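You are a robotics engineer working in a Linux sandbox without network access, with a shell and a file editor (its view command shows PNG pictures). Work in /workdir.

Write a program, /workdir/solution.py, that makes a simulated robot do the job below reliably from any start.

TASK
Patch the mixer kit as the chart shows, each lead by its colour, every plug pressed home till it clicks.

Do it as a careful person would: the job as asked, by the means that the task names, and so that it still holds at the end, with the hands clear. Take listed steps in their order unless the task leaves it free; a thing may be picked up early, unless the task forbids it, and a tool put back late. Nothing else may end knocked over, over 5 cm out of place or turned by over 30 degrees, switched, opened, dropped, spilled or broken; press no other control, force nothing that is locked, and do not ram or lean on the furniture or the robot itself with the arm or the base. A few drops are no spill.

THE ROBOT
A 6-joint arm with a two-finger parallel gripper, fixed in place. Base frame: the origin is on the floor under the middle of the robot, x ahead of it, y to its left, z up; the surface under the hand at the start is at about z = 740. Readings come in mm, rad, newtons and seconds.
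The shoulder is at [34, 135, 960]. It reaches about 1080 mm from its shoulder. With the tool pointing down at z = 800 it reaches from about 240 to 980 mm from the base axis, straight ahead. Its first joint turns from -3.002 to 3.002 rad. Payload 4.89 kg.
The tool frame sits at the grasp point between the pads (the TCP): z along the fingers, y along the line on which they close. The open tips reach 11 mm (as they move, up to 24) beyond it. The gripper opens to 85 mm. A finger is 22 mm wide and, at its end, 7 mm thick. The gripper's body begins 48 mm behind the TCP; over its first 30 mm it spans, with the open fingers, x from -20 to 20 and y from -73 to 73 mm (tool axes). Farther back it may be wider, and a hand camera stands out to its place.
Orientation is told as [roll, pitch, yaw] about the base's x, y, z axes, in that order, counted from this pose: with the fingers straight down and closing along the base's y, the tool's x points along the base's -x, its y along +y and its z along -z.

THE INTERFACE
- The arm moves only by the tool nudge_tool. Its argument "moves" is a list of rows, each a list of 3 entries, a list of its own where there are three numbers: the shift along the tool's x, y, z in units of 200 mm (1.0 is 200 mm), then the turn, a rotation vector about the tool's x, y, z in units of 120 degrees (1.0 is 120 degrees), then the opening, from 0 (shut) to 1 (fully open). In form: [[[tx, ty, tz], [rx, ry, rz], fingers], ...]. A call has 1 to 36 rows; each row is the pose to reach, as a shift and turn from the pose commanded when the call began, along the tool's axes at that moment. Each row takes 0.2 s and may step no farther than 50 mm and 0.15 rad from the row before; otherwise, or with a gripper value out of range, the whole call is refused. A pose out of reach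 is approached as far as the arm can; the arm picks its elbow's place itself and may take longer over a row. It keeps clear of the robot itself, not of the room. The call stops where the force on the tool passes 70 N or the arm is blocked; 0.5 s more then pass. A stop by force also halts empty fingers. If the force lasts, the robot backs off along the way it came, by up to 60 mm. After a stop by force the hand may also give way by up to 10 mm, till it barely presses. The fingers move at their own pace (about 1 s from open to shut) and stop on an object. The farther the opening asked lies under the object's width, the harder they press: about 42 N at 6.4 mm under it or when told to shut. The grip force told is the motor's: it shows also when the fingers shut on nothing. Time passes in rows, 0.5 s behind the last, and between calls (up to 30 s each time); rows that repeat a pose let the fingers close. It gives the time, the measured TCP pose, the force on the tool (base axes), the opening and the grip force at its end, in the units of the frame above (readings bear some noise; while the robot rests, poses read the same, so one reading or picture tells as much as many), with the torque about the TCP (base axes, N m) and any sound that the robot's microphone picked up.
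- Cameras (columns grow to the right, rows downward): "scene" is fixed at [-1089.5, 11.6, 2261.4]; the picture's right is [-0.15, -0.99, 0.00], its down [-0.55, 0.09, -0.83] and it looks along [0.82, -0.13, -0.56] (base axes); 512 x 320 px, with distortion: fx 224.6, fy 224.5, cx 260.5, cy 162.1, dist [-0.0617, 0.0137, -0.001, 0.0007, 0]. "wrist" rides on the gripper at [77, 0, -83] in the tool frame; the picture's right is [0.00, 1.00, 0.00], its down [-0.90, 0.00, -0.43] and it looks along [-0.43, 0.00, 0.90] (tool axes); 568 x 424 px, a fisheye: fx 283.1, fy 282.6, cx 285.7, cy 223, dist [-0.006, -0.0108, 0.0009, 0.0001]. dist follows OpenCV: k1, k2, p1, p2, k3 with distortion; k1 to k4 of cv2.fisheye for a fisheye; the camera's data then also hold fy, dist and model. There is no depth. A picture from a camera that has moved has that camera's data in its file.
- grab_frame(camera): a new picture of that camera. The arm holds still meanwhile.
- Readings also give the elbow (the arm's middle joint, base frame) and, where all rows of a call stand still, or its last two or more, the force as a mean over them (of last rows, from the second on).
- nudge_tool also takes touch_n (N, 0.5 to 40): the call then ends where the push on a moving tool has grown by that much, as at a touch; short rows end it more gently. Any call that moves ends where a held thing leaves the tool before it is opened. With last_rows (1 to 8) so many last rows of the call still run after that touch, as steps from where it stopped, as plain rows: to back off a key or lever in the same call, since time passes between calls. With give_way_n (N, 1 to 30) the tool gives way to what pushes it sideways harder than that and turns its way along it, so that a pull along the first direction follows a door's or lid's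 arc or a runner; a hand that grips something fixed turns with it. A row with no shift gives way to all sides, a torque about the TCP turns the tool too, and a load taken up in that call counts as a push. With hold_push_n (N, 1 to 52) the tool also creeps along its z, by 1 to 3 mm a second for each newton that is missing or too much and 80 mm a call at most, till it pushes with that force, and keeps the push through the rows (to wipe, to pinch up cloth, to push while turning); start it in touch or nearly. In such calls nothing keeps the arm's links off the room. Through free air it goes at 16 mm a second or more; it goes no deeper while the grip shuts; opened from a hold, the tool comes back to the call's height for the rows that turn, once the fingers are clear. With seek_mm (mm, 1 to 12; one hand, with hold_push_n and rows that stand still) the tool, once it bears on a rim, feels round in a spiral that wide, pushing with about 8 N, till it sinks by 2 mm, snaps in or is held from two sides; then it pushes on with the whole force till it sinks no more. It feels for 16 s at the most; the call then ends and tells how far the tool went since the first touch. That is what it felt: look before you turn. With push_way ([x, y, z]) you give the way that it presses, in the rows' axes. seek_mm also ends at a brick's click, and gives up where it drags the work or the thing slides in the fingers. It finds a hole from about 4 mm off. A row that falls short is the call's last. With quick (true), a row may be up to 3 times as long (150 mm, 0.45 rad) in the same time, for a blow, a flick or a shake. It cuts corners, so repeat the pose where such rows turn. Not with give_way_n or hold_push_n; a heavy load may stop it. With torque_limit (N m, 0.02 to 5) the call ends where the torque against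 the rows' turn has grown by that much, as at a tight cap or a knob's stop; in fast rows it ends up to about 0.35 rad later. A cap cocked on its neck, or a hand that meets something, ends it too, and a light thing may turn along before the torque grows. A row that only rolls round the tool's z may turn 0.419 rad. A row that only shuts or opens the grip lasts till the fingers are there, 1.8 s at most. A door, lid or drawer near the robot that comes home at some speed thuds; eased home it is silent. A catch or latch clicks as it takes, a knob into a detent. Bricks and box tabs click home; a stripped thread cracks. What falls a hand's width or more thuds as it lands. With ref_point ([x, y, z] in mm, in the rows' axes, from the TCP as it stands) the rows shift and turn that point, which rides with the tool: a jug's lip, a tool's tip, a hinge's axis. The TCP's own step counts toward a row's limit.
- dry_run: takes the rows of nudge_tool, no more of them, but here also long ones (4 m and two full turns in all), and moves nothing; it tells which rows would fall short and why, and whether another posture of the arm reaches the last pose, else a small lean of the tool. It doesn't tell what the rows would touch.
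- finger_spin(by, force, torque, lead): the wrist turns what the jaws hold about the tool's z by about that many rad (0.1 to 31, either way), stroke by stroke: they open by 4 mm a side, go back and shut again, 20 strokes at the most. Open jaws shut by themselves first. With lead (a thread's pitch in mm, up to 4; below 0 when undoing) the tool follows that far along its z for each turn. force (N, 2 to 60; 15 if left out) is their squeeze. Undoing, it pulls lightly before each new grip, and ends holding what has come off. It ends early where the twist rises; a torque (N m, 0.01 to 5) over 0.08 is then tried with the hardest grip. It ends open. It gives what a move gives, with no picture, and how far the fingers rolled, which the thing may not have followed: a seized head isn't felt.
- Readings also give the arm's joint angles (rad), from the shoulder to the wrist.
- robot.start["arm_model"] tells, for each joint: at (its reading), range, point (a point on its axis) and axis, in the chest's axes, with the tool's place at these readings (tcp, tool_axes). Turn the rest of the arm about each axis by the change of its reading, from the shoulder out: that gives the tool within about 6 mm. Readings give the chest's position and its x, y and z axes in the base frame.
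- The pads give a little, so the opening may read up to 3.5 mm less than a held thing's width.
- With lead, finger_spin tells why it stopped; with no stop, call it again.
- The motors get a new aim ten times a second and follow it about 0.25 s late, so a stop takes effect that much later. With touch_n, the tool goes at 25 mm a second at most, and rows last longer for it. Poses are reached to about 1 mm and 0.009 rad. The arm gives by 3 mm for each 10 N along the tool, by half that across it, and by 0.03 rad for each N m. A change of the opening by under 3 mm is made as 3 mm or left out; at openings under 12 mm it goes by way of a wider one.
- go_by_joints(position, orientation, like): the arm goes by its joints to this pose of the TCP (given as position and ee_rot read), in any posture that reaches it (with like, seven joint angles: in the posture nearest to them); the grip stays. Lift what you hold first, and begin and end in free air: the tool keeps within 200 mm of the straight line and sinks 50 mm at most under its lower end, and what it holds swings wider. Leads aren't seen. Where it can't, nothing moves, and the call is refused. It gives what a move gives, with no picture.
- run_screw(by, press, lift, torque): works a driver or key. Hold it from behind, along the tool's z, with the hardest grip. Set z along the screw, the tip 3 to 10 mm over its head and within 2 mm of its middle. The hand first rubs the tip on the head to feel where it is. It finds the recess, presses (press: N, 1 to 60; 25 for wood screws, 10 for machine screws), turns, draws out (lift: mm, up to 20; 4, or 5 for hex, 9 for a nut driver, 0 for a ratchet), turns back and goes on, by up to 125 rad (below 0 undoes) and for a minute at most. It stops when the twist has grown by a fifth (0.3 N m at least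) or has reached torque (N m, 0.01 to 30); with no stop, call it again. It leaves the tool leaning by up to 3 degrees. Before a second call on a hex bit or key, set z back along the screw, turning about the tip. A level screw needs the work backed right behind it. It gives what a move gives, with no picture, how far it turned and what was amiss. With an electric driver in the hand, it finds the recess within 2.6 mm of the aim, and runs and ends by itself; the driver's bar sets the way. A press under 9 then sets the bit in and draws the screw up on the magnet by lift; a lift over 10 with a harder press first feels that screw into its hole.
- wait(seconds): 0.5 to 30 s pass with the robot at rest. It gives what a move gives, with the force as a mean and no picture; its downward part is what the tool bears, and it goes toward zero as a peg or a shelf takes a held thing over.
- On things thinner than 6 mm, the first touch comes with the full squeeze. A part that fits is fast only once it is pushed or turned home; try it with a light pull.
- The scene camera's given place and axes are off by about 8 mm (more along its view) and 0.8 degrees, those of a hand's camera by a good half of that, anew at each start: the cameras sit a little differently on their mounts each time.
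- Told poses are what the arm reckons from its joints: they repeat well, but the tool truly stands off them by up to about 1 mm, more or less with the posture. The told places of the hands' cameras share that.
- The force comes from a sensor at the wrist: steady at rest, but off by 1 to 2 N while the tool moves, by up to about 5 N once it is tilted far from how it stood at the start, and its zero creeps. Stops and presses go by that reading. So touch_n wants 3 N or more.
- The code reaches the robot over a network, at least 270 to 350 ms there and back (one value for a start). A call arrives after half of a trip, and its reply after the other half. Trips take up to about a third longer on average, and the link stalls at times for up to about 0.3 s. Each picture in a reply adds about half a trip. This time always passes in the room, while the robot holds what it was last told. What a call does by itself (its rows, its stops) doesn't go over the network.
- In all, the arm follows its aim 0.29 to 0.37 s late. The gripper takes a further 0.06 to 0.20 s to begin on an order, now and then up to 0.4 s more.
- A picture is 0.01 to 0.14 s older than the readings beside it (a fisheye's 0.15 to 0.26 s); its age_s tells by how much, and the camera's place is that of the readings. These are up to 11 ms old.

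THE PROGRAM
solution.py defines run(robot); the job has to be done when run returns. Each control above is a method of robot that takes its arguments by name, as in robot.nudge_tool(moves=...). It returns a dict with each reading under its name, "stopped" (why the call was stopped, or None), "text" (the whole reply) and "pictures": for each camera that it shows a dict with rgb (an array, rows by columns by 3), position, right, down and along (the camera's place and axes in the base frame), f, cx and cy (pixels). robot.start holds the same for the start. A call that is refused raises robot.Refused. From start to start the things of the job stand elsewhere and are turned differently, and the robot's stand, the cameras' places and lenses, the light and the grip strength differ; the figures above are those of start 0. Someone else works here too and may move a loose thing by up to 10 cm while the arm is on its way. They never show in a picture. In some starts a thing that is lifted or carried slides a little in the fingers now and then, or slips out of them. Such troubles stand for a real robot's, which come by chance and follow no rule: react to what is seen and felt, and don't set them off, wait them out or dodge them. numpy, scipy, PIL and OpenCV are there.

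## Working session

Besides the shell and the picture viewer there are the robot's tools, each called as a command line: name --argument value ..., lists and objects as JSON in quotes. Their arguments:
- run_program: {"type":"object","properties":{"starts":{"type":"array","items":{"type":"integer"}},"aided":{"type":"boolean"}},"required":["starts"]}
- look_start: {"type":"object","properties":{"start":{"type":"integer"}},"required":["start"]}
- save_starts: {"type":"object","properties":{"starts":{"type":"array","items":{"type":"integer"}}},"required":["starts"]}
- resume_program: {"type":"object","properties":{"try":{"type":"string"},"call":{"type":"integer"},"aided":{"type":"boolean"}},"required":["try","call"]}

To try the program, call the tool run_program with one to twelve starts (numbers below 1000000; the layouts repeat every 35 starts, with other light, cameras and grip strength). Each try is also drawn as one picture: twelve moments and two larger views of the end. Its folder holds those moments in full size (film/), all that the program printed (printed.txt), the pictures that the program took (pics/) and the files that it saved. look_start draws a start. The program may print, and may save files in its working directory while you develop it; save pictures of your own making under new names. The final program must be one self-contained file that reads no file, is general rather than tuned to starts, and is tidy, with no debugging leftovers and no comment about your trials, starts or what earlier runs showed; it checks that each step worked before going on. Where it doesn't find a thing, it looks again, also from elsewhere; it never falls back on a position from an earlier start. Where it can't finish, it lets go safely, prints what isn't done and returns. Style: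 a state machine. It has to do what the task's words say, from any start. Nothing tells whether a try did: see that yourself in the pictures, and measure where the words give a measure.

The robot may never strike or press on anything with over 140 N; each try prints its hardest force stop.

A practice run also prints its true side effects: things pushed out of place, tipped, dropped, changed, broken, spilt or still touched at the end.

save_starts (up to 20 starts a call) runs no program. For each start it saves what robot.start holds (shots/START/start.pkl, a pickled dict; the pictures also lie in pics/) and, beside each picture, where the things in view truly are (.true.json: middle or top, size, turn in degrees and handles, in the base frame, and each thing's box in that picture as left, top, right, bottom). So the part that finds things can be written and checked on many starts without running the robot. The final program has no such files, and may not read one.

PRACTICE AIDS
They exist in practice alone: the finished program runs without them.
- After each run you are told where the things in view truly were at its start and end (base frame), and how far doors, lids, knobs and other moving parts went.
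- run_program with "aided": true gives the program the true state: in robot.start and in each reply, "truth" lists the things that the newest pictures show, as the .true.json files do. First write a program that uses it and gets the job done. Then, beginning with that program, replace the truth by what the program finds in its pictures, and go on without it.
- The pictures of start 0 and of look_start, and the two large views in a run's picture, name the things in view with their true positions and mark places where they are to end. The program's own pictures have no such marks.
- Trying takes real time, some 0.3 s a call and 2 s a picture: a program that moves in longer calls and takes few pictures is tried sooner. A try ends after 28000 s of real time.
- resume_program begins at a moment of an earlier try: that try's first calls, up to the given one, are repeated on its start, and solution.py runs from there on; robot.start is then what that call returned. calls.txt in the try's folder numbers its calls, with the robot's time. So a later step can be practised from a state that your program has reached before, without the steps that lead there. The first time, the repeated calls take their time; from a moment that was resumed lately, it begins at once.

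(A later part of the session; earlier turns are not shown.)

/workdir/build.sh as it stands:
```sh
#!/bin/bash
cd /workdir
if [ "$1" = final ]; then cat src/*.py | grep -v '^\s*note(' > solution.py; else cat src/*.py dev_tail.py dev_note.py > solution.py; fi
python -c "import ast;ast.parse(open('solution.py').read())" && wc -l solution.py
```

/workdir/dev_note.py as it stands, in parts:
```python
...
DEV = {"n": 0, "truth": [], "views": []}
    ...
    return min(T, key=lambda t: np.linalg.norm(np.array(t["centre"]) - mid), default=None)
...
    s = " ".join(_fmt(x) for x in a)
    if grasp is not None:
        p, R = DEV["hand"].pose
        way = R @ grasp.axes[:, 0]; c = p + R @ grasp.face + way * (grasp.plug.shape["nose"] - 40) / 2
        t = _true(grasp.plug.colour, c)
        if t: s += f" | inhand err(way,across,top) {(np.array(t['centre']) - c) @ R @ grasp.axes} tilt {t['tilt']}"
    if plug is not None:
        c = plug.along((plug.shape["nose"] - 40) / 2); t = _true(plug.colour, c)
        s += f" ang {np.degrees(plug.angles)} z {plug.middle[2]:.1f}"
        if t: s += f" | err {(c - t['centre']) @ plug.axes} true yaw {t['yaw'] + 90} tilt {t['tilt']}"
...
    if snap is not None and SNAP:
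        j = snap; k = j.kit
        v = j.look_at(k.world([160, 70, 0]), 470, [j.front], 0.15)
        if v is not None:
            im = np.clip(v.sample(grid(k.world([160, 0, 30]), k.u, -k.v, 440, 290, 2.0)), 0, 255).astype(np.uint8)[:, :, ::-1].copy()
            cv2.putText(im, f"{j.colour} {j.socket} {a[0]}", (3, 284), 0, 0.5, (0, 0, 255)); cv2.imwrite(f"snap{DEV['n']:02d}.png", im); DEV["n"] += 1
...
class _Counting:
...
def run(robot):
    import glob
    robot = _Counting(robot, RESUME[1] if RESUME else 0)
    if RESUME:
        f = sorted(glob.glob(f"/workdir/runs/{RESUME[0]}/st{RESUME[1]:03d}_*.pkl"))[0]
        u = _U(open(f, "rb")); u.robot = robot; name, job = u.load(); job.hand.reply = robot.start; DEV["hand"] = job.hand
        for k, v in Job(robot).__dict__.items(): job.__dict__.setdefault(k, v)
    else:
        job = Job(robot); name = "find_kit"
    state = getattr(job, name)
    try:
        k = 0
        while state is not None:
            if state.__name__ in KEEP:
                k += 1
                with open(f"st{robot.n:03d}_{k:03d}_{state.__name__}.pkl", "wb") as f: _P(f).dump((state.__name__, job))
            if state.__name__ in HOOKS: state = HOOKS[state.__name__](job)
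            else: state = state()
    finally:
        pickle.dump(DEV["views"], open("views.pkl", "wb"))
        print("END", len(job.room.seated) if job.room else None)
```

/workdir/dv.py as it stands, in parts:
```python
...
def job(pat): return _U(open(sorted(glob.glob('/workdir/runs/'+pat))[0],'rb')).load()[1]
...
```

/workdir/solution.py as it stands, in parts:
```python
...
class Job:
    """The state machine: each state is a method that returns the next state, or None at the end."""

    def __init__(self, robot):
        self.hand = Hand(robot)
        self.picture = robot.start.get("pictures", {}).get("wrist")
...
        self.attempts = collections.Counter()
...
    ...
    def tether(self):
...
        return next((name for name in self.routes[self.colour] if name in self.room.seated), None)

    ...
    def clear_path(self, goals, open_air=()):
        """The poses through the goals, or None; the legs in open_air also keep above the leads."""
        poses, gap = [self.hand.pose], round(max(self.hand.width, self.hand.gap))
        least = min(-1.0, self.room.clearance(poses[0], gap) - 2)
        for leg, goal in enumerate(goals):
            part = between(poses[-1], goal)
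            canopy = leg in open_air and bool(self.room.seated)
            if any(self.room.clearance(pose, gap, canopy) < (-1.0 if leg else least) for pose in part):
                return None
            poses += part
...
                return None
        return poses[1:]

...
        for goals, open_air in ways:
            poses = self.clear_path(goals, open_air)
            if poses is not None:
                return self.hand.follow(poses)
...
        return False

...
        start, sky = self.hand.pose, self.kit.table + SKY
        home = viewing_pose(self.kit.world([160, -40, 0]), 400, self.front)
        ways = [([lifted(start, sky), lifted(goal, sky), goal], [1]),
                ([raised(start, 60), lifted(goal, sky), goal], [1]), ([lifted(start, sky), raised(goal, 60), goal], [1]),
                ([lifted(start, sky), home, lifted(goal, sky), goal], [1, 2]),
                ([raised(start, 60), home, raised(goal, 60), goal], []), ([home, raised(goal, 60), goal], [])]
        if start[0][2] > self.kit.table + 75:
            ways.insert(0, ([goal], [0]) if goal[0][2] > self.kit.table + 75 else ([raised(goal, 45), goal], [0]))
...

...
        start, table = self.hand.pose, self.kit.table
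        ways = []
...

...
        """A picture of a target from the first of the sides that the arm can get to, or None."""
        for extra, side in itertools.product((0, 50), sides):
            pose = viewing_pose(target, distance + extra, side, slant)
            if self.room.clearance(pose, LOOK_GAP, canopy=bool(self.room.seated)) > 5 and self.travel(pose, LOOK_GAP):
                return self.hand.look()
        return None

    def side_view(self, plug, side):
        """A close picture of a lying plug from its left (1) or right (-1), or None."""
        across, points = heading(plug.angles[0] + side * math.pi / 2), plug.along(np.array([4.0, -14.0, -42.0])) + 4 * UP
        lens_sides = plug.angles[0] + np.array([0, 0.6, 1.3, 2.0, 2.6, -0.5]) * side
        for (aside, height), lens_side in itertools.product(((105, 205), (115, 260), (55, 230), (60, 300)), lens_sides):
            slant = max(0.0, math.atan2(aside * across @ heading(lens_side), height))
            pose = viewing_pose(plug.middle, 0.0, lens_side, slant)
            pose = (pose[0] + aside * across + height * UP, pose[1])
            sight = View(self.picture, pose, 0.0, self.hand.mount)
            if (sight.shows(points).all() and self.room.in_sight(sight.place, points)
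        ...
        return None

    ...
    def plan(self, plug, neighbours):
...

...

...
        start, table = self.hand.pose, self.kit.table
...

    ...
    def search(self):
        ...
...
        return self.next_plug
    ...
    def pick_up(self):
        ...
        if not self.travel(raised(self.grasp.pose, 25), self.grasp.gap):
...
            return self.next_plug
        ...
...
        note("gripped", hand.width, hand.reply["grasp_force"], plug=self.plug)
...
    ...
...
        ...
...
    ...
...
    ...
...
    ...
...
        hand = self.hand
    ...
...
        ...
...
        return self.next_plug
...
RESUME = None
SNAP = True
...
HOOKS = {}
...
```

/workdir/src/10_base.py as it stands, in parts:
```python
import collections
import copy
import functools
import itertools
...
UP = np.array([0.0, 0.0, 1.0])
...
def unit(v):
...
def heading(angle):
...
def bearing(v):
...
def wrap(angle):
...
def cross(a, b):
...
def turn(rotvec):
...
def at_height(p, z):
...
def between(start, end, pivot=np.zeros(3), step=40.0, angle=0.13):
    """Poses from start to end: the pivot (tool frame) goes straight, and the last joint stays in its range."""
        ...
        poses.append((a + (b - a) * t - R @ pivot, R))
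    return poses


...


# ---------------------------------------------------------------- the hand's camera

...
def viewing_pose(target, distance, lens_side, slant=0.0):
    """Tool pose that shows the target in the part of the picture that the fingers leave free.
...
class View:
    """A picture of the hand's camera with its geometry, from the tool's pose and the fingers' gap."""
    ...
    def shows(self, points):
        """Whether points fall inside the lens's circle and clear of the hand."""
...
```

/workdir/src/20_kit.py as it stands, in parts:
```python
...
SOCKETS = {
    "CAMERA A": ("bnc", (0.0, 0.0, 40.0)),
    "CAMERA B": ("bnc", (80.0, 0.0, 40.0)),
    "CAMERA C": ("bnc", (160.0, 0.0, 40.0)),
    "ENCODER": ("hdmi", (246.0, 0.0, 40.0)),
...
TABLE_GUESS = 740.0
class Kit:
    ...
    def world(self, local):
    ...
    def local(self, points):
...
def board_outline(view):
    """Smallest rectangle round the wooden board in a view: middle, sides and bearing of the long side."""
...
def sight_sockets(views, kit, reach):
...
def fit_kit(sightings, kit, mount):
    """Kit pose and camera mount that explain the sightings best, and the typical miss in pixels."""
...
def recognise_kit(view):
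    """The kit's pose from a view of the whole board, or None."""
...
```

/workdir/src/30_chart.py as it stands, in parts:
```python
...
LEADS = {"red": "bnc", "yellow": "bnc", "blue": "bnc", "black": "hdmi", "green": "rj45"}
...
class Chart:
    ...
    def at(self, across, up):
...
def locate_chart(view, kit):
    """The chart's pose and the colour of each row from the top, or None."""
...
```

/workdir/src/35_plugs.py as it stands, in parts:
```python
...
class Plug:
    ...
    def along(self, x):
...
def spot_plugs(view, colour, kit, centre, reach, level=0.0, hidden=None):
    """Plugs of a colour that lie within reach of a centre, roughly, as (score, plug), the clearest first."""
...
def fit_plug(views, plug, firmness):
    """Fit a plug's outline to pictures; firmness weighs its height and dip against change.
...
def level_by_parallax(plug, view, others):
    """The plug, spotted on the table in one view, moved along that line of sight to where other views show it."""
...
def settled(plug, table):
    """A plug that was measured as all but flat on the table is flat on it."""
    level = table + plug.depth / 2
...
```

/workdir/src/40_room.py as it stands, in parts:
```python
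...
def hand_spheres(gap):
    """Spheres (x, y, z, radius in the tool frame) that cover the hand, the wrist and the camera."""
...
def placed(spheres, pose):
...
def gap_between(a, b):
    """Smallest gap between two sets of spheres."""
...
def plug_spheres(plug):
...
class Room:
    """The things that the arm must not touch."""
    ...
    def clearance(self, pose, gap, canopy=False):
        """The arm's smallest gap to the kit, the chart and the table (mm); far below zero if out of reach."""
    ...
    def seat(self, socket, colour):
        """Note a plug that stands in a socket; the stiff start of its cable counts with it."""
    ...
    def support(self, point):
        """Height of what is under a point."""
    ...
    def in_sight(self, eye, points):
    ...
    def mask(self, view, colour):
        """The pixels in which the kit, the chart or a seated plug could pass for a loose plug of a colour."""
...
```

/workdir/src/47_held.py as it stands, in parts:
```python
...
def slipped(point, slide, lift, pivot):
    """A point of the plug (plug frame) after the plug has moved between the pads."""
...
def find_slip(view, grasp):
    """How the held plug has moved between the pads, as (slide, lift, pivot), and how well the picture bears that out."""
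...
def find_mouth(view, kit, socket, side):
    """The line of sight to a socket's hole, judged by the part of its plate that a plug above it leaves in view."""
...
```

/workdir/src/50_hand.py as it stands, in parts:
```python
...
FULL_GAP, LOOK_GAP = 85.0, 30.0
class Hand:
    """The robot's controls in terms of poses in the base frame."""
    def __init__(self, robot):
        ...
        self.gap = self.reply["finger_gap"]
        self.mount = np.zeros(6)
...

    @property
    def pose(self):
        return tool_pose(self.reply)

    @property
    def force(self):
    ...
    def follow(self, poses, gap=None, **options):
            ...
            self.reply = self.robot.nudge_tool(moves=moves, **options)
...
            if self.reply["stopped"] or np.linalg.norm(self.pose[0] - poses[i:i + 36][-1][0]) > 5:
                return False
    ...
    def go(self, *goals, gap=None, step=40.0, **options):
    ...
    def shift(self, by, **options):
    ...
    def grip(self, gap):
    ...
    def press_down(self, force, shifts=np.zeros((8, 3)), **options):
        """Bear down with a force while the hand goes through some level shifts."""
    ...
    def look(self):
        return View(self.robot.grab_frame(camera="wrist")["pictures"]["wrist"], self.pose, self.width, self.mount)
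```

```bash
cd /workdir && cat > src/45_grasps.py <<'E'


# ---------------------------------------------------------------- grasps

PAD_CORNER = np.array([-11.0, 0.0, 24.0])
PLUG_IN_TILTS = np.radians([60, 55, 50, 45])
MOVING_TILTS = np.radians([30, 15, 0, 45, -15])


class Grasp:
    """A hold on a lying plug from above, with the hand leaning back over the cable by tilt.

    With a tilt near 60 degrees the nose stands out beyond the fingers, so that it can be plugged in.
    A turned hand has its camera on the cable's side."""

    def __init__(self, plug, tilt, play=8.0, aside=0.0, turned=False, back=None):
        self.plug, self.tilt, self.manner = plug, tilt, (play, aside, turned, back)
        self.gap = plug.breadth + 2 * play
        across = unit(cross(UP, plug.way))
        top = cross(plug.way, across)
        R = np.column_stack([math.cos(tilt) * plug.way + math.sin(tilt) * top, -across,
                             math.sin(tilt) * plug.way - math.cos(tilt) * top])
        back = 5 + 22 * math.cos(tilt) if back is None else back
        corner = PAD_CORNER * [math.copysign(1, tilt + 1e-6), 1, 1]
        p = plug.along(-back + (22 if tilt < 0 else 0)) - (plug.depth / 2 - 1.2) * top - R @ corner
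        self.pose = (p + aside * across, R * [-1, -1, 1] if turned else R)
        self.axes = self.pose[1].T @ np.column_stack([plug.way, across, top])
        self.face = self.pose[1].T @ (plug.face - p)

    def onto(self, plug):
        """The same grasp for a better measure of the plug."""
        return Grasp(plug, self.tilt, *self.manner)

    def taken_at(self, pose):
        """Note where the hand really closed; the fingers bring the plug to their middle."""
        self.face = pose[1].T @ (self.plug.face - pose[0]) * [1, 0, 1]

    def after(self, slip):
        """The hold once the plug has slipped by (slide, lift, pivot)."""
        grasp = copy.copy(self)
        grasp.face, grasp.axes = self.face + self.axes @ slipped(np.zeros(3), *slip), self.axes @ turn([0, -slip[2], 0])
        return grasp

    def tip(self, pose):
        return pose[0] + pose[1] @ (self.face + self.plug.shape["nose"] * self.axes[:, 0])

    def holding(self, face, way, top):
        """The tool's pose that puts the plug's face at a place, its nose along way and its upper side toward top."""
        R = np.column_stack([way, cross(top, way), top]) @ self.axes.T
        return face - R @ self.face, R

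    def over(self, mouth, side, height):
        """The tool's pose with the plug upright and its tip at a height over a socket's mouth."""
        return self.holding(mouth + (height + self.plug.shape["nose"]) * UP, -UP, heading(side))


def backed_off(pose, distance):
    return pose[0] - distance * pose[1][:, 2], pose[1]


def raised(pose, height):
    return pose[0] + height * UP, pose[1]


def lifted(pose, level):
    return at_height(pose[0], max(pose[0][2], level)), pose[1]


def roomiest_grasp(room, plug, neighbours, tilt, turned=False, back=None):
    """The grasp with this tilt whose fingers keep best off the neighbours, and by how much; or None."""
    others = np.vstack([np.zeros((0, 4))] + [plug_spheres(other) for other in neighbours])
    best = None
    for play, aside in ((8, 0), (5, 0), (6, 3), (6, -3), (3, 0)):
        grasp = Grasp(plug, tilt, play, aside, turned, back)
        if min(room.clearance(raised(grasp.pose, up), grasp.gap) for up in (0, 25, 70)) < 0:
            continue
        free = gap_between(placed(hand_spheres(grasp.gap), grasp.pose), others)
        if best is None or free > best[1] + 1:
            best = (grasp, free)
        if free > 2:
            break
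    return best


def plugging_side(room, grasp, socket):
    """The best (cost, bearing) toward which the hand can lean as it plugs in, or None.

    A flat plug has to lie along its slot."""
    kit, plug = room.kit, grasp.plug
    if plug.kind == "bnc":
        sides = np.arange(12) * math.pi / 6
    else:
        sides = np.array([0, math.pi]) + (0 if plug.on_edge else math.pi / 2)
    for cost, side in sorted((abs(wrap(side - math.radians(LEANS[socket]))), kit.pose[3] + side) for side in sides):
        poses = [grasp.over(kit.socket(socket), side, height) for height in (-plug.shape["nose"], 20, 60, 110)]
        if all(room.clearance(pose, round(grasp.gap)) > 0 for pose in poses):
            return cost, side
    return None


def plan_plugging(room, plug, neighbours, socket):
    """The best (cost, grasp) that takes a plug from where it lies into a socket, or None."""
    plans = []
    for tilt in PLUG_IN_TILTS:
        grasp, free = roomiest_grasp(room, plug, neighbours, tilt) or (None, -math.inf)
        side = plugging_side(room, grasp, socket) if free >= -1 else None
        if side is not None:
            plans.append((side[0] + 4 * (PLUG_IN_TILTS[0] - tilt) + 0.2 * max(0, 2 - free), grasp))
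    return min(plans, key=lambda plan: plan[0], default=None)


def moving_grasps(room, plug, neighbours):
    """The grasps, the best first, that can take a plug only to lay it elsewhere."""
    grasps = []
    for rank, (tilt, turned) in enumerate(itertools.product(MOVING_TILTS, (False, True))):
        grasp, free = roomiest_grasp(room, plug, neighbours, tilt, turned, 15 + 11 * math.cos(tilt)) or (None, None)
        if grasp is not None:
            grasps.append((0.05 * rank + 0.3 * max(0, 2 - free), grasp))
    return [grasp for _, grasp in sorted(grasps, key=lambda item: item[0])]


def plan_laying(room, grasps, neighbours, socket, tether):
    """The best (grasp, plug as laid) that brings a plug to where it can be taken for plugging in, or None."""
    kit, plug = room.kit, grasps[0].plug
    anchor, start = kit.local(kit.socket(tether or socket)), kit.local(plug.face)
    pointing = 0.0 if tether is None and start[0] < anchor[0] else math.pi
    spots = []
    for u, v, swing in itertools.product((0, -50, 50, -100, 100), (-170, -130, -210), (0, 0.4, -0.4, math.pi)):
        laid = Plug(plug.colour, kit.world([anchor[0] + u, v, plug.depth / 2]), [kit.pose[3] + pointing + swing, 0, plug.angles[2]])
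        crowd = min([np.linalg.norm(other.middle - laid.middle) for other in neighbours], default=100)
        spots.append((abs(u) / 100 + abs(v + (170 if tether else 130)) / 100 + abs(swing) + max(0, 70 - crowd) / 15, laid))
    for _, laid in sorted(spots, key=lambda spot: spot[0]):
        for grasp in grasps:
            pose = grasp.holding(laid.face, laid.way, UP)
            if all(room.clearance(raised(pose, up), round(grasp.gap)) > 0 for up in (5, 70)):
                if plan_plugging(room, laid, neighbours, socket) is not None:
                    return grasp, laid
                break
    return None
E
python - <<'E'
s=open('/workdir/src/10_base.py').read()
s=s.replace("import collections\n","import collections\nimport copy\n")
open('/workdir/src/10_base.py','w').write(s)
s=open('/workdir/src/50_hand.py').read()
s=s.replace('''    @property
    def clicked(self):
        return any(word in str(self.reply.get("heard", "")) for word in ("snap", "click"))

''','')
s=s.replace('''        self.mount = np.zeros(6)
''','''        self.mount = np.zeros(6)
        self.clicked = False
''')
s=s.replace('''            if self.reply["stopped"] or''','''            self.clicked |= any(word in str(self.reply.get("heard")) for word in ("snap", "click"))
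            if self.reply["stopped"] or''')
open('/workdir/src/50_hand.py','w').write(s)
E
cat > src/60_job.py <<'E'


# ---------------------------------------------------------------- the job

# The leads are patched from right to left, and the hand leans away from those that are done (degrees from u).
ORDER = ("green", "black", "yellow", "red", "blue")
LEANS = {"CAMERA A": 180, "CAMERA B": 180, "CAMERA C": -90, "ENCODER": -90, "ROUTER": -90,
         "IN 1": 180, "IN 2": 180, "IN 3": 180, "PROGRAM": -90, "NETWORK": -90}
SEARCH_STATIONS = ((-170, 110), (500, 110), (160, -120), (-130, -110), (450, -110), (-330, 60), (660, 60), (160, 110))
SKY, LEASH, TRIES = 235.0, 270.0, 7


class Job:
    """The state machine: each state is a method that returns the next state, or None at the end."""

    def __init__(self, robot):
        self.hand = Hand(robot)
        self.picture = robot.start.get("pictures", {}).get("wrist")
        self.kit = self.room = self.view = None
        self.routes, self.last_seen = {}, {}
        self.attempts = collections.Counter()
        self.colour = self.socket = self.plug = self.grasp = self.laid = None
        self.neighbours, self.close_views = [], []
        self.side = self.mouth = self.rim = self.held = None
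        self.misses = 0

    # ---- ways of moving and looking

    @property
    def front(self):
        return self.kit.pose[3] - math.pi / 2

    @property
    def tether(self):
        """The socket that holds the other end of the lead in work, if any."""
        return next((name for name in self.routes[self.colour] if name in self.room.seated), None)

    @property
    def has_plug(self):
        return self.hand.gap == 0 and abs(self.hand.width - self.grasp.plug.breadth) < 3

    def clear_path(self, goals, open_air=()):
        """The poses through the goals, or None; the legs in open_air also keep above the leads."""
        poses, gap = [self.hand.pose], round(max(self.hand.width, self.hand.gap))
        least = min(-1.0, self.room.clearance(poses[0], gap) - 2)
        for leg, goal in enumerate(goals):
            part = between(poses[-1], goal)
            canopy = leg in open_air and bool(self.room.seated)
            if any(self.room.clearance(pose, gap, canopy) < (-1.0 if leg else least) for pose in part):
                return None
            poses += part
        if self.hand.gap == 0 and self.tether is not None:
            spans = np.linalg.norm([p - self.kit.socket(self.tether) - 40 * UP for p, _ in poses], axis=1)
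            if spans.max() > max(LEASH, spans[0] + 5):
                return None
        return poses[1:]

    def follow_first(self, ways):
        """Follow the first clear one of some (goals, legs in open air); False if none is clear or the arm stops."""
        for goals, open_air in ways:
            poses = self.clear_path(goals, open_air)
            if poses is not None:
                return self.hand.follow(poses)
        note("no way")
        return False

    def travel(self, goal, gap):
        """Take the empty hand to a pose through free air: straight if that is clear, else up, across and down."""
        start, sky = self.hand.pose, self.kit.table + SKY
        home = viewing_pose(self.kit.world([160, -40, 0]), 400, self.front)
        ways = [([lifted(start, sky), lifted(goal, sky), goal], [1]),
                ([raised(start, 60), lifted(goal, sky), goal], [1]), ([lifted(start, sky), raised(goal, 60), goal], [1]),
                ([lifted(start, sky), home, lifted(goal, sky), goal], [1, 2]),
                ([raised(start, 60), home, raised(goal, 60), goal], []), ([home, raised(goal, 60), goal], [])]
        if start[0][2] > self.kit.table + 75:
            ways.insert(0, ([goal], [0]) if goal[0][2] > self.kit.table + 75 else ([raised(goal, 45), goal], [0]))
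        self.hand.gap = gap
        return self.follow_first(ways)

    def bring(self, goal):
        """Take the held plug to a pose, over the seated plugs and within the length of its lead."""
        start, table = self.hand.pose, self.kit.table
        ways = []
        for height, share in itertools.product((200, 240, 160), (0.4, 0.15, 0.7)):
            midway = at_height(start[0] + share * (goal[0] - start[0]), table + height)
            ways += [([raised(start, 35), (midway, R), lifted(goal, table + height), goal], [])
                     for R in (start[1], halfway(start, goal), goal[1])]
        return self.follow_first(ways)

    def look_at(self, target, distance, sides, slant):
        """A picture of a target from the first of the sides that the arm can get to, or None."""
        for extra, side in itertools.product((0, 50), sides):
            pose = viewing_pose(target, distance + extra, side, slant)
            if self.room.clearance(pose, LOOK_GAP, canopy=bool(self.room.seated)) > 5 and self.travel(pose, LOOK_GAP):
                return self.hand.look()
        return None

    def side_view(self, plug, side):
        """A close picture of a lying plug from its left (1) or right (-1), or None."""
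        across, points = heading(plug.angles[0] + side * math.pi / 2), plug.along(np.array([4.0, -14.0, -42.0])) + 4 * UP
        lens_sides = plug.angles[0] + np.array([0, 0.6, 1.3, 2.0, 2.6, -0.5]) * side
        for (aside, height), lens_side in itertools.product(((105, 205), (115, 260), (55, 230), (60, 300)), lens_sides):
            slant = max(0.0, math.atan2(aside * across @ heading(lens_side), height))
            pose = viewing_pose(plug.middle, 0.0, lens_side, slant)
            pose = (pose[0] + aside * across + height * UP, pose[1])
            sight = View(self.picture, pose, 0.0, self.hand.mount)
            if (sight.shows(points).all() and self.room.in_sight(sight.place, points)
                    and self.room.clearance(pose, LOOK_GAP, bool(self.room.seated)) > 0 and self.travel(pose, LOOK_GAP)):
                return self.hand.look()
        return None

    def loose_plugs(self, view, centre, reach):
        return [(score, plug) for colour in LEADS
                for score, plug in spot_plugs(view, colour, self.kit, centre, reach, hidden=self.room.mask(view, colour))]

    def plan(self, plug, neighbours):
        """(cost, grasp, plug as laid), or None; the last is None where the plug can go straight to its socket."""
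        plan = plan_plugging(self.room, plug, neighbours, self.socket)
        if plan is not None:
            return plan[0] + np.linalg.norm(plug.face - self.kit.socket(self.socket)) / 200, plan[1], None
        grasps = moving_grasps(self.room, plug, neighbours)
        plan = plan_laying(self.room, grasps, neighbours, self.socket, self.tether) if grasps else None
        return plan and (20 + np.linalg.norm(plug.face) / 200, *plan)

    def land_free_end(self, landings, then):
        """Lift the lead till it hangs, lower it so that its free plug comes to lie on a spot, and go on to a pose.

        A landing is the spot and the way and top of the held plug while it is lowered."""
        start, table = self.hand.pose, self.kit.table
        here = self.grasp.tip(start)
        for (spot, way, top), height, drawn_in in itertools.product(landings, (480, 410), (0.0, 0.25, 0.6)):
            places = [at_height(here + drawn_in * (spot - here), table + height),
                      at_height(spot, table + height), at_height(spot, table + 85)]
            poses = self.clear_path([raised(start, 50)] + [self.grasp.holding(place, way, top) for place in places] + [then])
            if poses is not None:
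                note("hang", self.kit.local(spot), top @ self.kit.axes, height, drawn_in)
                self.last_seen[self.colour] = spot
                return self.hand.follow(poses)
        note("no hang")
        return self.bring(then)

    # ---- states

    def find_kit(self):
        hand = self.hand
        view = View(hand.robot.start["pictures"]["wrist"], hand.pose, hand.width)
        for spare in ([600, 200], [550, -100], [450, 450], [700, 100], [600, 200]):
            outline = board_outline(view)
            middle = at_height(spare, TABLE_GUESS) if outline is None else outline[0]
            hand.go(viewing_pose(middle, 400, bearing(middle) + math.pi), gap=LOOK_GAP)
            view = hand.look()
            outline = board_outline(view)
            if outline is None:
                continue
            middle, _, angle = outline
            side = angle - math.copysign(math.pi / 2, heading(angle + math.pi / 2) @ middle)
            hand.go(viewing_pose(middle, 330, side))
            self.view = hand.look()
            self.kit = recognise_kit(self.view)
            if self.kit is not None:
                self.room = Room(self.kit)
                return self.calibrate
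            view = self.view
        return None

    def calibrate(self):
        views = [self.view]
        for u, distance, side, slant in ((110, 225, -1.2, 0.25), (160, 200, 0, 0), (160, 230, 0, 0.55), (220, 225, 1.2, 0.25)):
            views.append(self.look_at(self.kit.world([u, 50, 45]), distance, [self.front + side], slant))
        views = [view for view in views if view is not None]
        for reach in (12.0, 3.0):
            sightings = sight_sockets(views, self.kit, reach)
            self.kit, self.hand.mount, miss = fit_kit(sightings, self.kit, self.hand.mount)
        self.room.kit = self.kit
        note("kit", self.kit.pose, miss, len(sightings), "base", self.kit.local([0, 0, 740]))
        return self.read_chart

    def read_chart(self):
        view = self.look_at(self.kit.world([160, 320, 130]), 330, [self.front], 0.7)
        self.room.chart, colours = locate_chart(view, self.kit)
        chart = self.room.chart
        for side in (-1, 1):
            self.look_at(chart.at(side * 125.0, 115.0), 200, [bearing(-chart.back)], 0.8)
        self.routes = {"red": ["CAMERA A", "IN 2"], "yellow": ["CAMERA B", "IN 3"], "blue": ["CAMERA C", "IN 1"],
                       "green": ["ROUTER", "NETWORK"], "black": ["ENCODER", "PROGRAM"]}
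        return self.next_plug

    def next_plug(self):
        for colour in ORDER:
            socket = next((name for name in self.routes[colour] if name not in self.room.seated), None)
            if socket is not None and self.attempts[socket] < TRIES:
                self.colour, self.socket = colour, socket
                self.attempts[socket] += 1
                note("=====", colour, socket)
                return self.search
        return None

    def search(self):
        stations = [self.kit.world([u, v, 0]) for u, v in SEARCH_STATIONS]
        if self.colour in self.last_seen:
            known = at_height(self.last_seen[self.colour], self.kit.table)
            stations = [known] + sorted(stations, key=lambda station: np.linalg.norm(station - known))
        for station in stations:
            view = self.look_at(station, 360, self.front + np.array([0, 0.8, -0.8, 1.6, -1.6]), 0.1)
            if view is None:
                continue
            found = [plug for score, plug in self.loose_plugs(view, station, 280) if score > 0.7]
            self.last_seen.update({plug.colour: plug.middle for plug in found[::-1]})
            plans = [(self.plan(plug, [other for other in found if other is not plug]), plug)
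                     for plug in found if plug.colour == self.colour]
            plans = [(plan[0], plug) for plan, plug in plans if plan is not None]
            note("search", self.kit.local(station)[:2], [self.kit.local(p.middle)[:2].round() for p in found if p.colour == self.colour], [c for c, _ in plans])
            if plans:
                self.view, self.plug = view, min(plans, key=lambda item: item[0])[1]
                self.neighbours = [other for other in found if other is not self.plug]
                return self.measure
        self.attempts[self.socket] += 3
        note("NOT FOUND", truth=self)
        return self.next_plug

    def measure(self):
        self.close_views = [view for view in (self.side_view(self.plug, side) for side in (1, -1)) if view is not None]
        if self.close_views:
            plug = level_by_parallax(self.plug, self.view, self.close_views)
            self.plug, share = fit_plug([self.view] + self.close_views, plug, 0.05)
            note("measured", share, len(self.close_views), plug=self.plug)
            plan = self.plan(self.plug, self.neighbours) if share > 0.45 else None
            if plan is not None:
                _, self.grasp, self.laid = plan
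                return self.pick_up
        return self.next_plug

    def pick_up(self):
        hand = self.hand
        note("grasp", math.degrees(self.grasp.tilt), self.grasp.gap, self.laid is not None)
        if not self.travel(raised(self.grasp.pose, 25), self.grasp.gap):
            note("TRAVEL FAILED", hand.reply["stopped"])
            return self.next_plug
        view = hand.look()
        plug, share = fit_plug([view], self.plug, 2.0)
        if share < 0.3 or np.linalg.norm(plug.middle - self.plug.middle) > 4:
            note("MOVED", share, plug.face - self.plug.face)
            return self.next_plug
        self.plug = settled(fit_plug(self.close_views + [view], self.plug, 0.05)[0], self.kit.table)
        self.grasp = self.grasp.onto(self.plug)
        if not hand.go(raised(self.grasp.pose, 8), self.grasp.pose, step=8, touch_n=4):
            note("TOUCHED", hand.pose[0] - self.grasp.pose[0], hand.force)
            hand.shift(1.0 * UP)
        hand.grip(0)
        self.grasp.taken_at(hand.pose)
        note("gripped", hand.width, hand.reply["grasp_force"], plug=self.plug)
        if self.plug.kind != "bnc" and abs(hand.width - self.plug.depth) < abs(hand.width - self.plug.breadth):
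            self.grasp.plug = Plug(self.colour, self.plug.face, self.plug.angles + [0, 0, math.pi / 2])
        if not self.has_plug:
            return self.let_go
        return self.carry if self.laid is None else self.lay_down

    def put_back(self):
        """The hold will not do for plugging in: find a place to lay the plug and take it anew."""
        if not self.has_plug:
            return self.let_go
        plan = plan_laying(self.room, [self.grasp], self.neighbours, self.socket, self.tether)
        note("PUT BACK", plan is not None)
        self.laid = plan and plan[1]
        return self.lay_down

    def lay_down(self):
        hand, laid = self.hand, self.laid
        if laid is not None:
            above = raised(self.grasp.holding(laid.face, laid.way, UP), 20)
            if self.tether is None:
                self.land_free_end([(laid.face - out * self.kit.v, laid.way, UP) for out in (60, 20)], above)
            else:
                self.bring(above)
        if self.has_plug:
            tip = self.grasp.tip(hand.pose)
            hand.go(raised(hand.pose, self.room.support(tip) - tip[2]), step=6, touch_n=4)
        self.last_seen[self.colour] = hand.pose[0]
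        return self.let_go

    def let_go(self):
        hand = self.hand
        note("let go", hand.width, hand.reply["stopped"])
        hand.grip(self.grasp.gap)
        hand.shift(60 * UP)
        note("laid", snap=self)
        return self.next_plug

    def carry(self):
        side = plugging_side(self.room, self.grasp, self.socket)
        if side is None:
            return self.put_back
        kit, self.side, self.held = self.kit, side[1], self.grasp
        self.mouth, self.rim, self.misses = kit.socket(self.socket), None, 0
        hover = self.grasp.over(self.mouth, self.side, 28)
        if self.tether is None:
            landings = [(at_height(self.mouth + 25 * way * kit.u - out * kit.v, kit.table), -UP, way * kit.u)
                        for way, out in ((-1, 185), (-1, 160), (1, 185), (1, 160), (-1, 130), (1, 130))]
            arrived = self.land_free_end(landings, hover)
        else:
            arrived = self.bring(hover)
        note("hover", math.degrees(wrap(self.side - kit.pose[3])), self.hand.width, self.hand.force, self.hand.reply["stopped"])
        return self.aim if arrived and self.has_plug else self.put_back

    def aim(self):
        """Look at the held plug and the socket together, and set the one over the other."""
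        hand, before = self.hand, self.held
        hand.go(before.over(self.mouth, self.side, 12), step=5, touch_n=5)
        view = hand.look()
        slip, match = find_slip(view, self.grasp)
        note("aim", slip[:2], math.degrees(slip[2]), match, grasp=self.grasp)
        if not self.has_plug or match < 0.5 or abs(slip[2]) > 0.11 + 0.03 * self.attempts[self.socket]:
            return self.withdraw
        slight = np.linalg.norm(self.grasp.after(slip).tip(hand.pose) - self.grasp.tip(hand.pose)) < 2.5
        self.held = self.grasp.after(slip * (0.5 if slight and self.rim is None else 1.0))
        sight = find_mouth(view, self.kit, self.socket, self.side)
        if sight is not None and self.rim is None:
            self.mouth = view.place + sight * (sight @ (self.mouth - view.place))
        elif sight is not None:
            self.mouth = view.place + sight * (self.held.tip(self.rim)[2] - view.place[2]) / sight[2]
        note(" mouth", sight is not None, (self.mouth - self.kit.socket(self.socket)) @ self.kit.axes)
        return self.enter

    @property
    def depth(self):
        """How far the held plug's tip is under the socket's mouth."""
        return self.mouth[2] - self.held.tip(self.hand.pose)[2]

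    def enter(self):
        hand = self.hand
        hand.clicked = False
        hand.go(self.held.over(self.mouth, self.side, 3), step=5, touch_n=5)
        hand.go(self.held.over(self.mouth, self.side, -7), step=1.5, touch_n=6)
        note(" enter", self.depth, hand.force @ self.kit.axes)
        if self.depth < 1.5 and self.misses >= 1:
            hand.press_down(7, np.zeros((3, 3)), seek_mm=4)
            note(" SEEK", self.depth, (self.held.tip(hand.pose) - self.mouth) @ self.kit.axes, hand.reply["stopped"])
        return self.press_home if hand.clicked or self.depth >= 1.5 else self.missed

    def missed(self):
        """The tip came down on the plate beside the hole, which at least tells the plate's height."""
        hand = self.hand
        self.misses += 1
        note(" MISSED", self.misses)
        touch = raised(hand.pose, 0.3)
        self.rim = touch if self.rim is None or touch[0][2] > self.rim[0][2] else self.rim
        hand.shift((max(self.depth, 0) + 6) * UP)
        return self.aim if self.misses < 3 and self.has_plug else self.withdraw

    def press_home(self):
        hand, lean, start = self.hand, heading(self.side), self.depth
        back = (self.mouth - self.held.tip(hand.pose)) @ lean * lean
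        centring = np.outer(np.minimum(np.arange(1, 9) / 3, 1), 0.7 * back)
        sway = np.outer([0, 1, 1, 0, -1, -1, 0, 0], lean)
        for force, shifts in ((14, centring), (20, 0 * sway), (26, 0 * sway), (26, 2 * sway), (32, 3 * sway), (38, 0 * sway), (44, 0 * sway)):
            if hand.clicked or self.depth > self.plug.shape["nose"] + 3:
                break
            if force > 20 and self.depth < min(start + 1, 3.5):
                return self.missed
            hand.press_down(force, shifts)
            note(" push", force, self.depth, (self.held.tip(hand.pose) - self.mouth)[:2] @ self.kit.axes[:2, :2], hand.force @ self.kit.axes, hand.reply.get("heard"))
        return self.release if hand.clicked else self.withdraw

    def withdraw(self):
        self.hand.go(self.held.over(self.mouth, self.side, 30), step=5)
        note("WITHDRAW", self.hand.width, self.hand.force)
        return self.put_back

    def release(self):
        hand = self.hand
        self.room.seat(self.socket, self.colour)
        hand.grip(self.plug.breadth + 14)
        free = hand.go(backed_off(hand.pose, 50), lifted(backed_off(hand.pose, 50), self.kit.table + SKY), step=5, touch_n=5)
        note("released", free, hand.force, snap=self)
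        return self.next_plug


def run(robot):
    state = Job(robot).find_kit
    while state is not None:
        state = state()
E
python - <<'E'
s=open('/workdir/src/10_base.py').read()
s=s.replace('''    return poses


# ---------------------------------------------------------------- the hand's camera''','''    return poses


def halfway(start, end):
    poses = between(start, end)
    return poses[(len(poses) - 1) // 2][1]


# ---------------------------------------------------------------- the hand's camera''')
open('/workdir/src/10_base.py','w').write(s)
s=open('/workdir/dev_note.py').read()
s=s.replace("def note(*a, plug=None, grasp=None, snap=None):","def note(*a, plug=None, grasp=None, snap=None, truth=None):")
s=s.replace('''    if snap is not None and SNAP:''','''    if truth is not None:
        s += " | " + " ".join(f"{truth.kit.local(t['centre']).round()} t{t['tilt']}" for t in DEV["truth"] if t["name"] == truth.colour + " plug")
    if snap is not None and SNAP:''')
s=s.replace('''f"{j.colour} {j.socket} {a[0]}", (3, 14)''','''f"{j.colour} {j.socket} {a[0]}", (3, 284)''')
s=s.replace('''    print(f"{DEV['hand'].reply['time']:.0f}s #{len(DEV['views'])}" if "hand" in DEV else "", s, flush=True)''','''    with open("log.txt", "a") as f: print(f"{DEV['hand'].reply['time']:.0f}s #{len(DEV['views'])} c{DEV['hand'].robot.n}" if "hand" in DEV else "", s, file=f)''')
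s=s.replace('''print("\\n" * 1500 + "END",''','''print("END",''')
s=s.replace("SNAP = True\n","")
open('/workdir/dev_note.py','w').write(s)
E
cat > dev_tail.py <<'E'


RESUME = None
SNAP = True
KEEP = ("next_plug", "carry", "aim", "lay_down", "pick_up")
HOOKS = {}
E
cat > t2.py <<'E'
exec(open('dv.py').read())
import time
class FakeHand:
    def __init__(s,h): s.pose=h.pose; s.gap=h.gap; s.width=h.width; s.mount=h.mount; s.reply=h.reply; s.force=np.zeros(3)
    def follow(s,poses,**k): print('  follow',len(poses)); s.pose=poses[-1]; return True
def note(*a,**k): print(' ',*a)
for f in sorted(glob.glob('runs/01[78]*/st*carry.pkl')):
    j=job(f[5:]); g=j.grasp; g.plug=j.plug=Plug(g.plug.colour,g.plug.face,g.plug.angles); j.hand=FakeHand(j.hand)
    print(f,j.socket); t=time.time(); print('  ->',j.carry().__name__,round(time.time()-t,1))
    if j.tether: print('  ->',j.put_back().__name__, j.bring(raised(g.holding(j.laid.face,j.laid.way,UP),20)))
E
python t2.py 2>&1 | grep -v hover | paste -sd' ' | sed 's/runs/\nruns/g'; ./build.sh
```

```text
runs/017_start0/st024_002_carry.pkl CAMERA A Traceback (most recent call last):   File "/workdir/t2.py", line 9, in <module>     print(f,j.socket); t=time.time(); print('  ->',j.carry().__name__,round(time.time()-t,1))                                                    ~~~~~~~^^   File "/workdir/src/60_job.py", line 290, in carry     side = plugging_side(self.room, self.grasp, self.socket)   File "/workdir/src/45_grasps.py", line 96, in plugging_side     if all(room.clearance(pose, round(grasp.gap)) > 0 for pose in poses):        ~~~^^^^^^^^^^^^^^^^^^^^^^^^^^^^^^^^^^^^^^^^^^^^^^^^^^^^^^^^^^^^^^   File "/workdir/src/45_grasps.py", line 96, in <genexpr>     if all(room.clearance(pose, round(grasp.gap)) > 0 for pose in poses):            ~~~~~~~~~~~~~~^^^^^^^^^^^^^^^^^^^^^^^^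   File "/workdir/src/40_room.py", line 95, in clearance     return min(float(np.min(gaps - radii)), gap_between(hand, upper_arm), gap_between(spheres, self.seated_spheres))                                                                                                ^^^^^^^^^^^^^^^^^^^ AttributeError: 'Room' object has no attribute 'seated_spheres'
1496 solution.py
```

```bash
cd /workdir && sed -i 's/j.hand=FakeHand(j.hand)/j.hand=FakeHand(j.hand); j.room.seated_spheres=np.zeros((0,4)); [j.room.seat(a,b) for a,b in list(j.room.seated.items())]/' t2.py && python t2.py 2>&1 | grep -v hover | paste -sd' ' | sed 's/runs/\nruns/g'; wc -l src/*
```

```text
runs/017_start0/st024_002_carry.pkl CAMERA A   hang [ -25. -185.    0.] [-1. -0.  0.] 480 0.25   follow 49   -> aim 0.0 
runs/017_start0/st078_008_carry.pkl IN 2   follow 29   -> aim 0.0   PUT BACK True   follow 22   -> lay_down True 
runs/017_start0/st099_011_carry.pkl CAMERA B   hang [  55. -185.    0.] [-1. -0.  0.] 480 0.6   follow 48   -> aim 0.0 
runs/017_start30/st024_002_carry.pkl CAMERA A   hang [ -25. -185.    0.] [-1. -0.  0.] 480 0.0   follow 49   -> aim 0.0 
runs/017_start30/st047_005_carry.pkl IN 2   follow 38   -> aim 0.0   PUT BACK True   follow 22   -> lay_down True 
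runs/017_start30/st067_008_carry.pkl CAMERA B   hang [  55. -185.    0.] [-1. -0.  0.] 480 0.25   follow 48   -> aim 0.0 
runs/018_start0/st026_002_carry.pkl ROUTER   hang [ 307. -185.    0.] [-1. -0.  0.] 480 0.0   follow 44   -> aim 0.0 
runs/018_start0/st048_005_carry.pkl NETWORK   follow 21   -> aim 0.0   PUT BACK True   follow 26   -> lay_down True 
runs/018_start30/st026_002_carry.pkl ROUTER   hang [ 307. -160.    0.] [-1. -0.  0.] 480 0.0   follow 44   -> aim 0.1 
runs/018_start30/st051_005_carry.pkl NETWORK   follow 31   -> aim 0.0   PUT BACK True   follow 26   -> lay_down True 
runs/018_start30/st091_010_carry.pkl ENCODER   hang [ 221. -160.    0.] [-1. -0.  0.] 480 0.0   follow 37   -> aim 0.1
  225 src/10_base.py
  124 src/20_kit.py
  114 src/30_chart.py
  178 src/35_plugs.py
  128 src/40_room.py
  139 src/45_grasps.py
   65 src/47_held.py
   62 src/50_hand.py
  381 src/60_job.py
 1416 total
```

run_program --starts '[30,0]' --aided true

```text
start 30: the program ran to its end; ended at 877 s after 322 calls; force stops 0; side effects: none; picture: runs/019_start30/film.png
truly, at the start (base frame, mm): red lead middle [603.0, 361.0, 743.0]; red plug middle [587.0, 244.0, 747.0], turned -177.0 degrees; red plug middle [631.0, 246.0, 747.0], turned -177.0 degrees; yellow lead middle [774.0, 363.0, 743.0]; yellow plug middle [707.0, 265.0, 747.0], turned 157.0 degrees; yellow plug middle [748.0, 247.0, 747.0], turned 156.0 degrees; blue lead middle [513.0, 368.0, 743.0]; blue plug middle [491.0, 251.0, 747.0], turned 180.0 degrees; blue plug middle [535.0, 251.0, 747.0], turned 180.0 degrees; black lead middle [614.0, -473.0, 744.0]; black plug middle [626.0, -356.0, 746.0], turned -13.0 degrees; black plug middle [661.0, -365.0, 746.0], turned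 -16.0 degrees; green lead middle [553.0, -518.0, 744.0]; green plug middle [524.0, -396.0, 746.0], turned 7.0 degrees; green plug middle [563.0, -406.0, 747.0], turned 10.0 degrees
truly, at the end (base frame, mm): red lead middle [605.0, 62.0, 821.0]; red plug middle [545.0, 106.0, 795.0], turned 9.0 degrees; red plug middle [669.0, -2.0, 807.0], turned 155.0 degrees; yellow lead middle [524.0, 71.0, 780.0]; yellow plug middle [545.0, 26.0, 795.0], turned 60.0 degrees; yellow plug middle [478.0, -46.0, 747.0], turned 0.0 degrees; blue lead middle [616.0, -24.0, 828.0]; blue plug middle [668.0, 49.0, 807.0], turned -152.0 degrees; blue plug middle [545.0, -54.0, 795.0], turned 94.0 degrees; black lead middle [518.0, -209.0, 793.0]; black plug middle [545.0, -140.0, 796.0], turned -90.0 degrees; black plug middle [476.0, -92.0, 752.0], turned -170.0 degrees; green lead middle [646.0, -212.0, 832.0]; green plug middle [545.0, -226.0, 794.0], turned 90.0 degrees; green plug middle [668.0, -170.0, 806.0], turned -90.0 degrees; patch chart middle [889.0, -56.0, 873.0], turned -91.0 degrees
END 8

start 0: the program ran to its end; ended at 1144 s after 502 calls; force stops 0; side effects: none; picture: runs/019_start0/film.png
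truly, at the start (base frame, mm): red lead middle [237.0, 703.0, 745.0]; red plug middle [338.0, 632.0, 747.0], turned -116.0 degrees; red plug middle [356.0, 697.0, 747.0], turned -105.0 degrees; yellow lead middle [329.0, 778.0, 743.0]; yellow plug middle [420.0, 702.0, 747.0], turned -119.0 degrees; yellow plug middle [442.0, 740.0, 747.0], turned -119.0 degrees; blue lead middle [226.0, 679.0, 746.0]; blue plug middle [244.0, 569.0, 748.0], turned 2.0 degrees; blue plug middle [288.0, 579.0, 747.0], turned 36.0 degrees; black lead middle [968.0, 210.0, 743.0]; black plug middle [863.0, 265.0, 746.0], turned 52.0 degrees; black plug middle [891.0, 299.0, 746.0], turned 52.0 degrees; green lead middle [869.0, 142.0, 743.0]; green plug middle [750.0, 162.0, 746.0], turned 70.0 degrees; green plug middle [765.0, 203.0, 746.0], turned 70.0 degrees
truly, at the end (base frame, mm): red lead middle [386.0, 483.0, 770.0]; red plug middle [417.0, 496.0, 795.0], turned 75.0 degrees; red plug middle [450.0, 357.0, 747.0], turned 38.0 degrees; yellow lead middle [451.0, 417.0, 774.0]; yellow plug middle [473.0, 439.0, 795.0], turned 45.0 degrees; yellow plug middle [519.0, 296.0, 747.0], turned 39.0 degrees; blue lead middle [553.0, 466.0, 838.0]; blue plug middle [530.0, 383.0, 796.0], turned -44.0 degrees; blue plug middle [543.0, 543.0, 807.0], turned 49.0 degrees; black lead middle [683.0, 293.0, 799.0]; black plug middle [629.0, 168.0, 752.0], turned 142.0 degrees; black plug middle [590.0, 321.0, 796.0], turned 135.0 degrees; green lead middle [709.0, 333.0, 816.0]; green plug middle [652.0, 261.0, 794.0], turned 135.0 degrees; green plug middle [699.0, 388.0, 806.0], turned -45.0 degrees; patch chart middle [715.0, 683.0, 873.0], turned -42.0 degrees
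END 7
```

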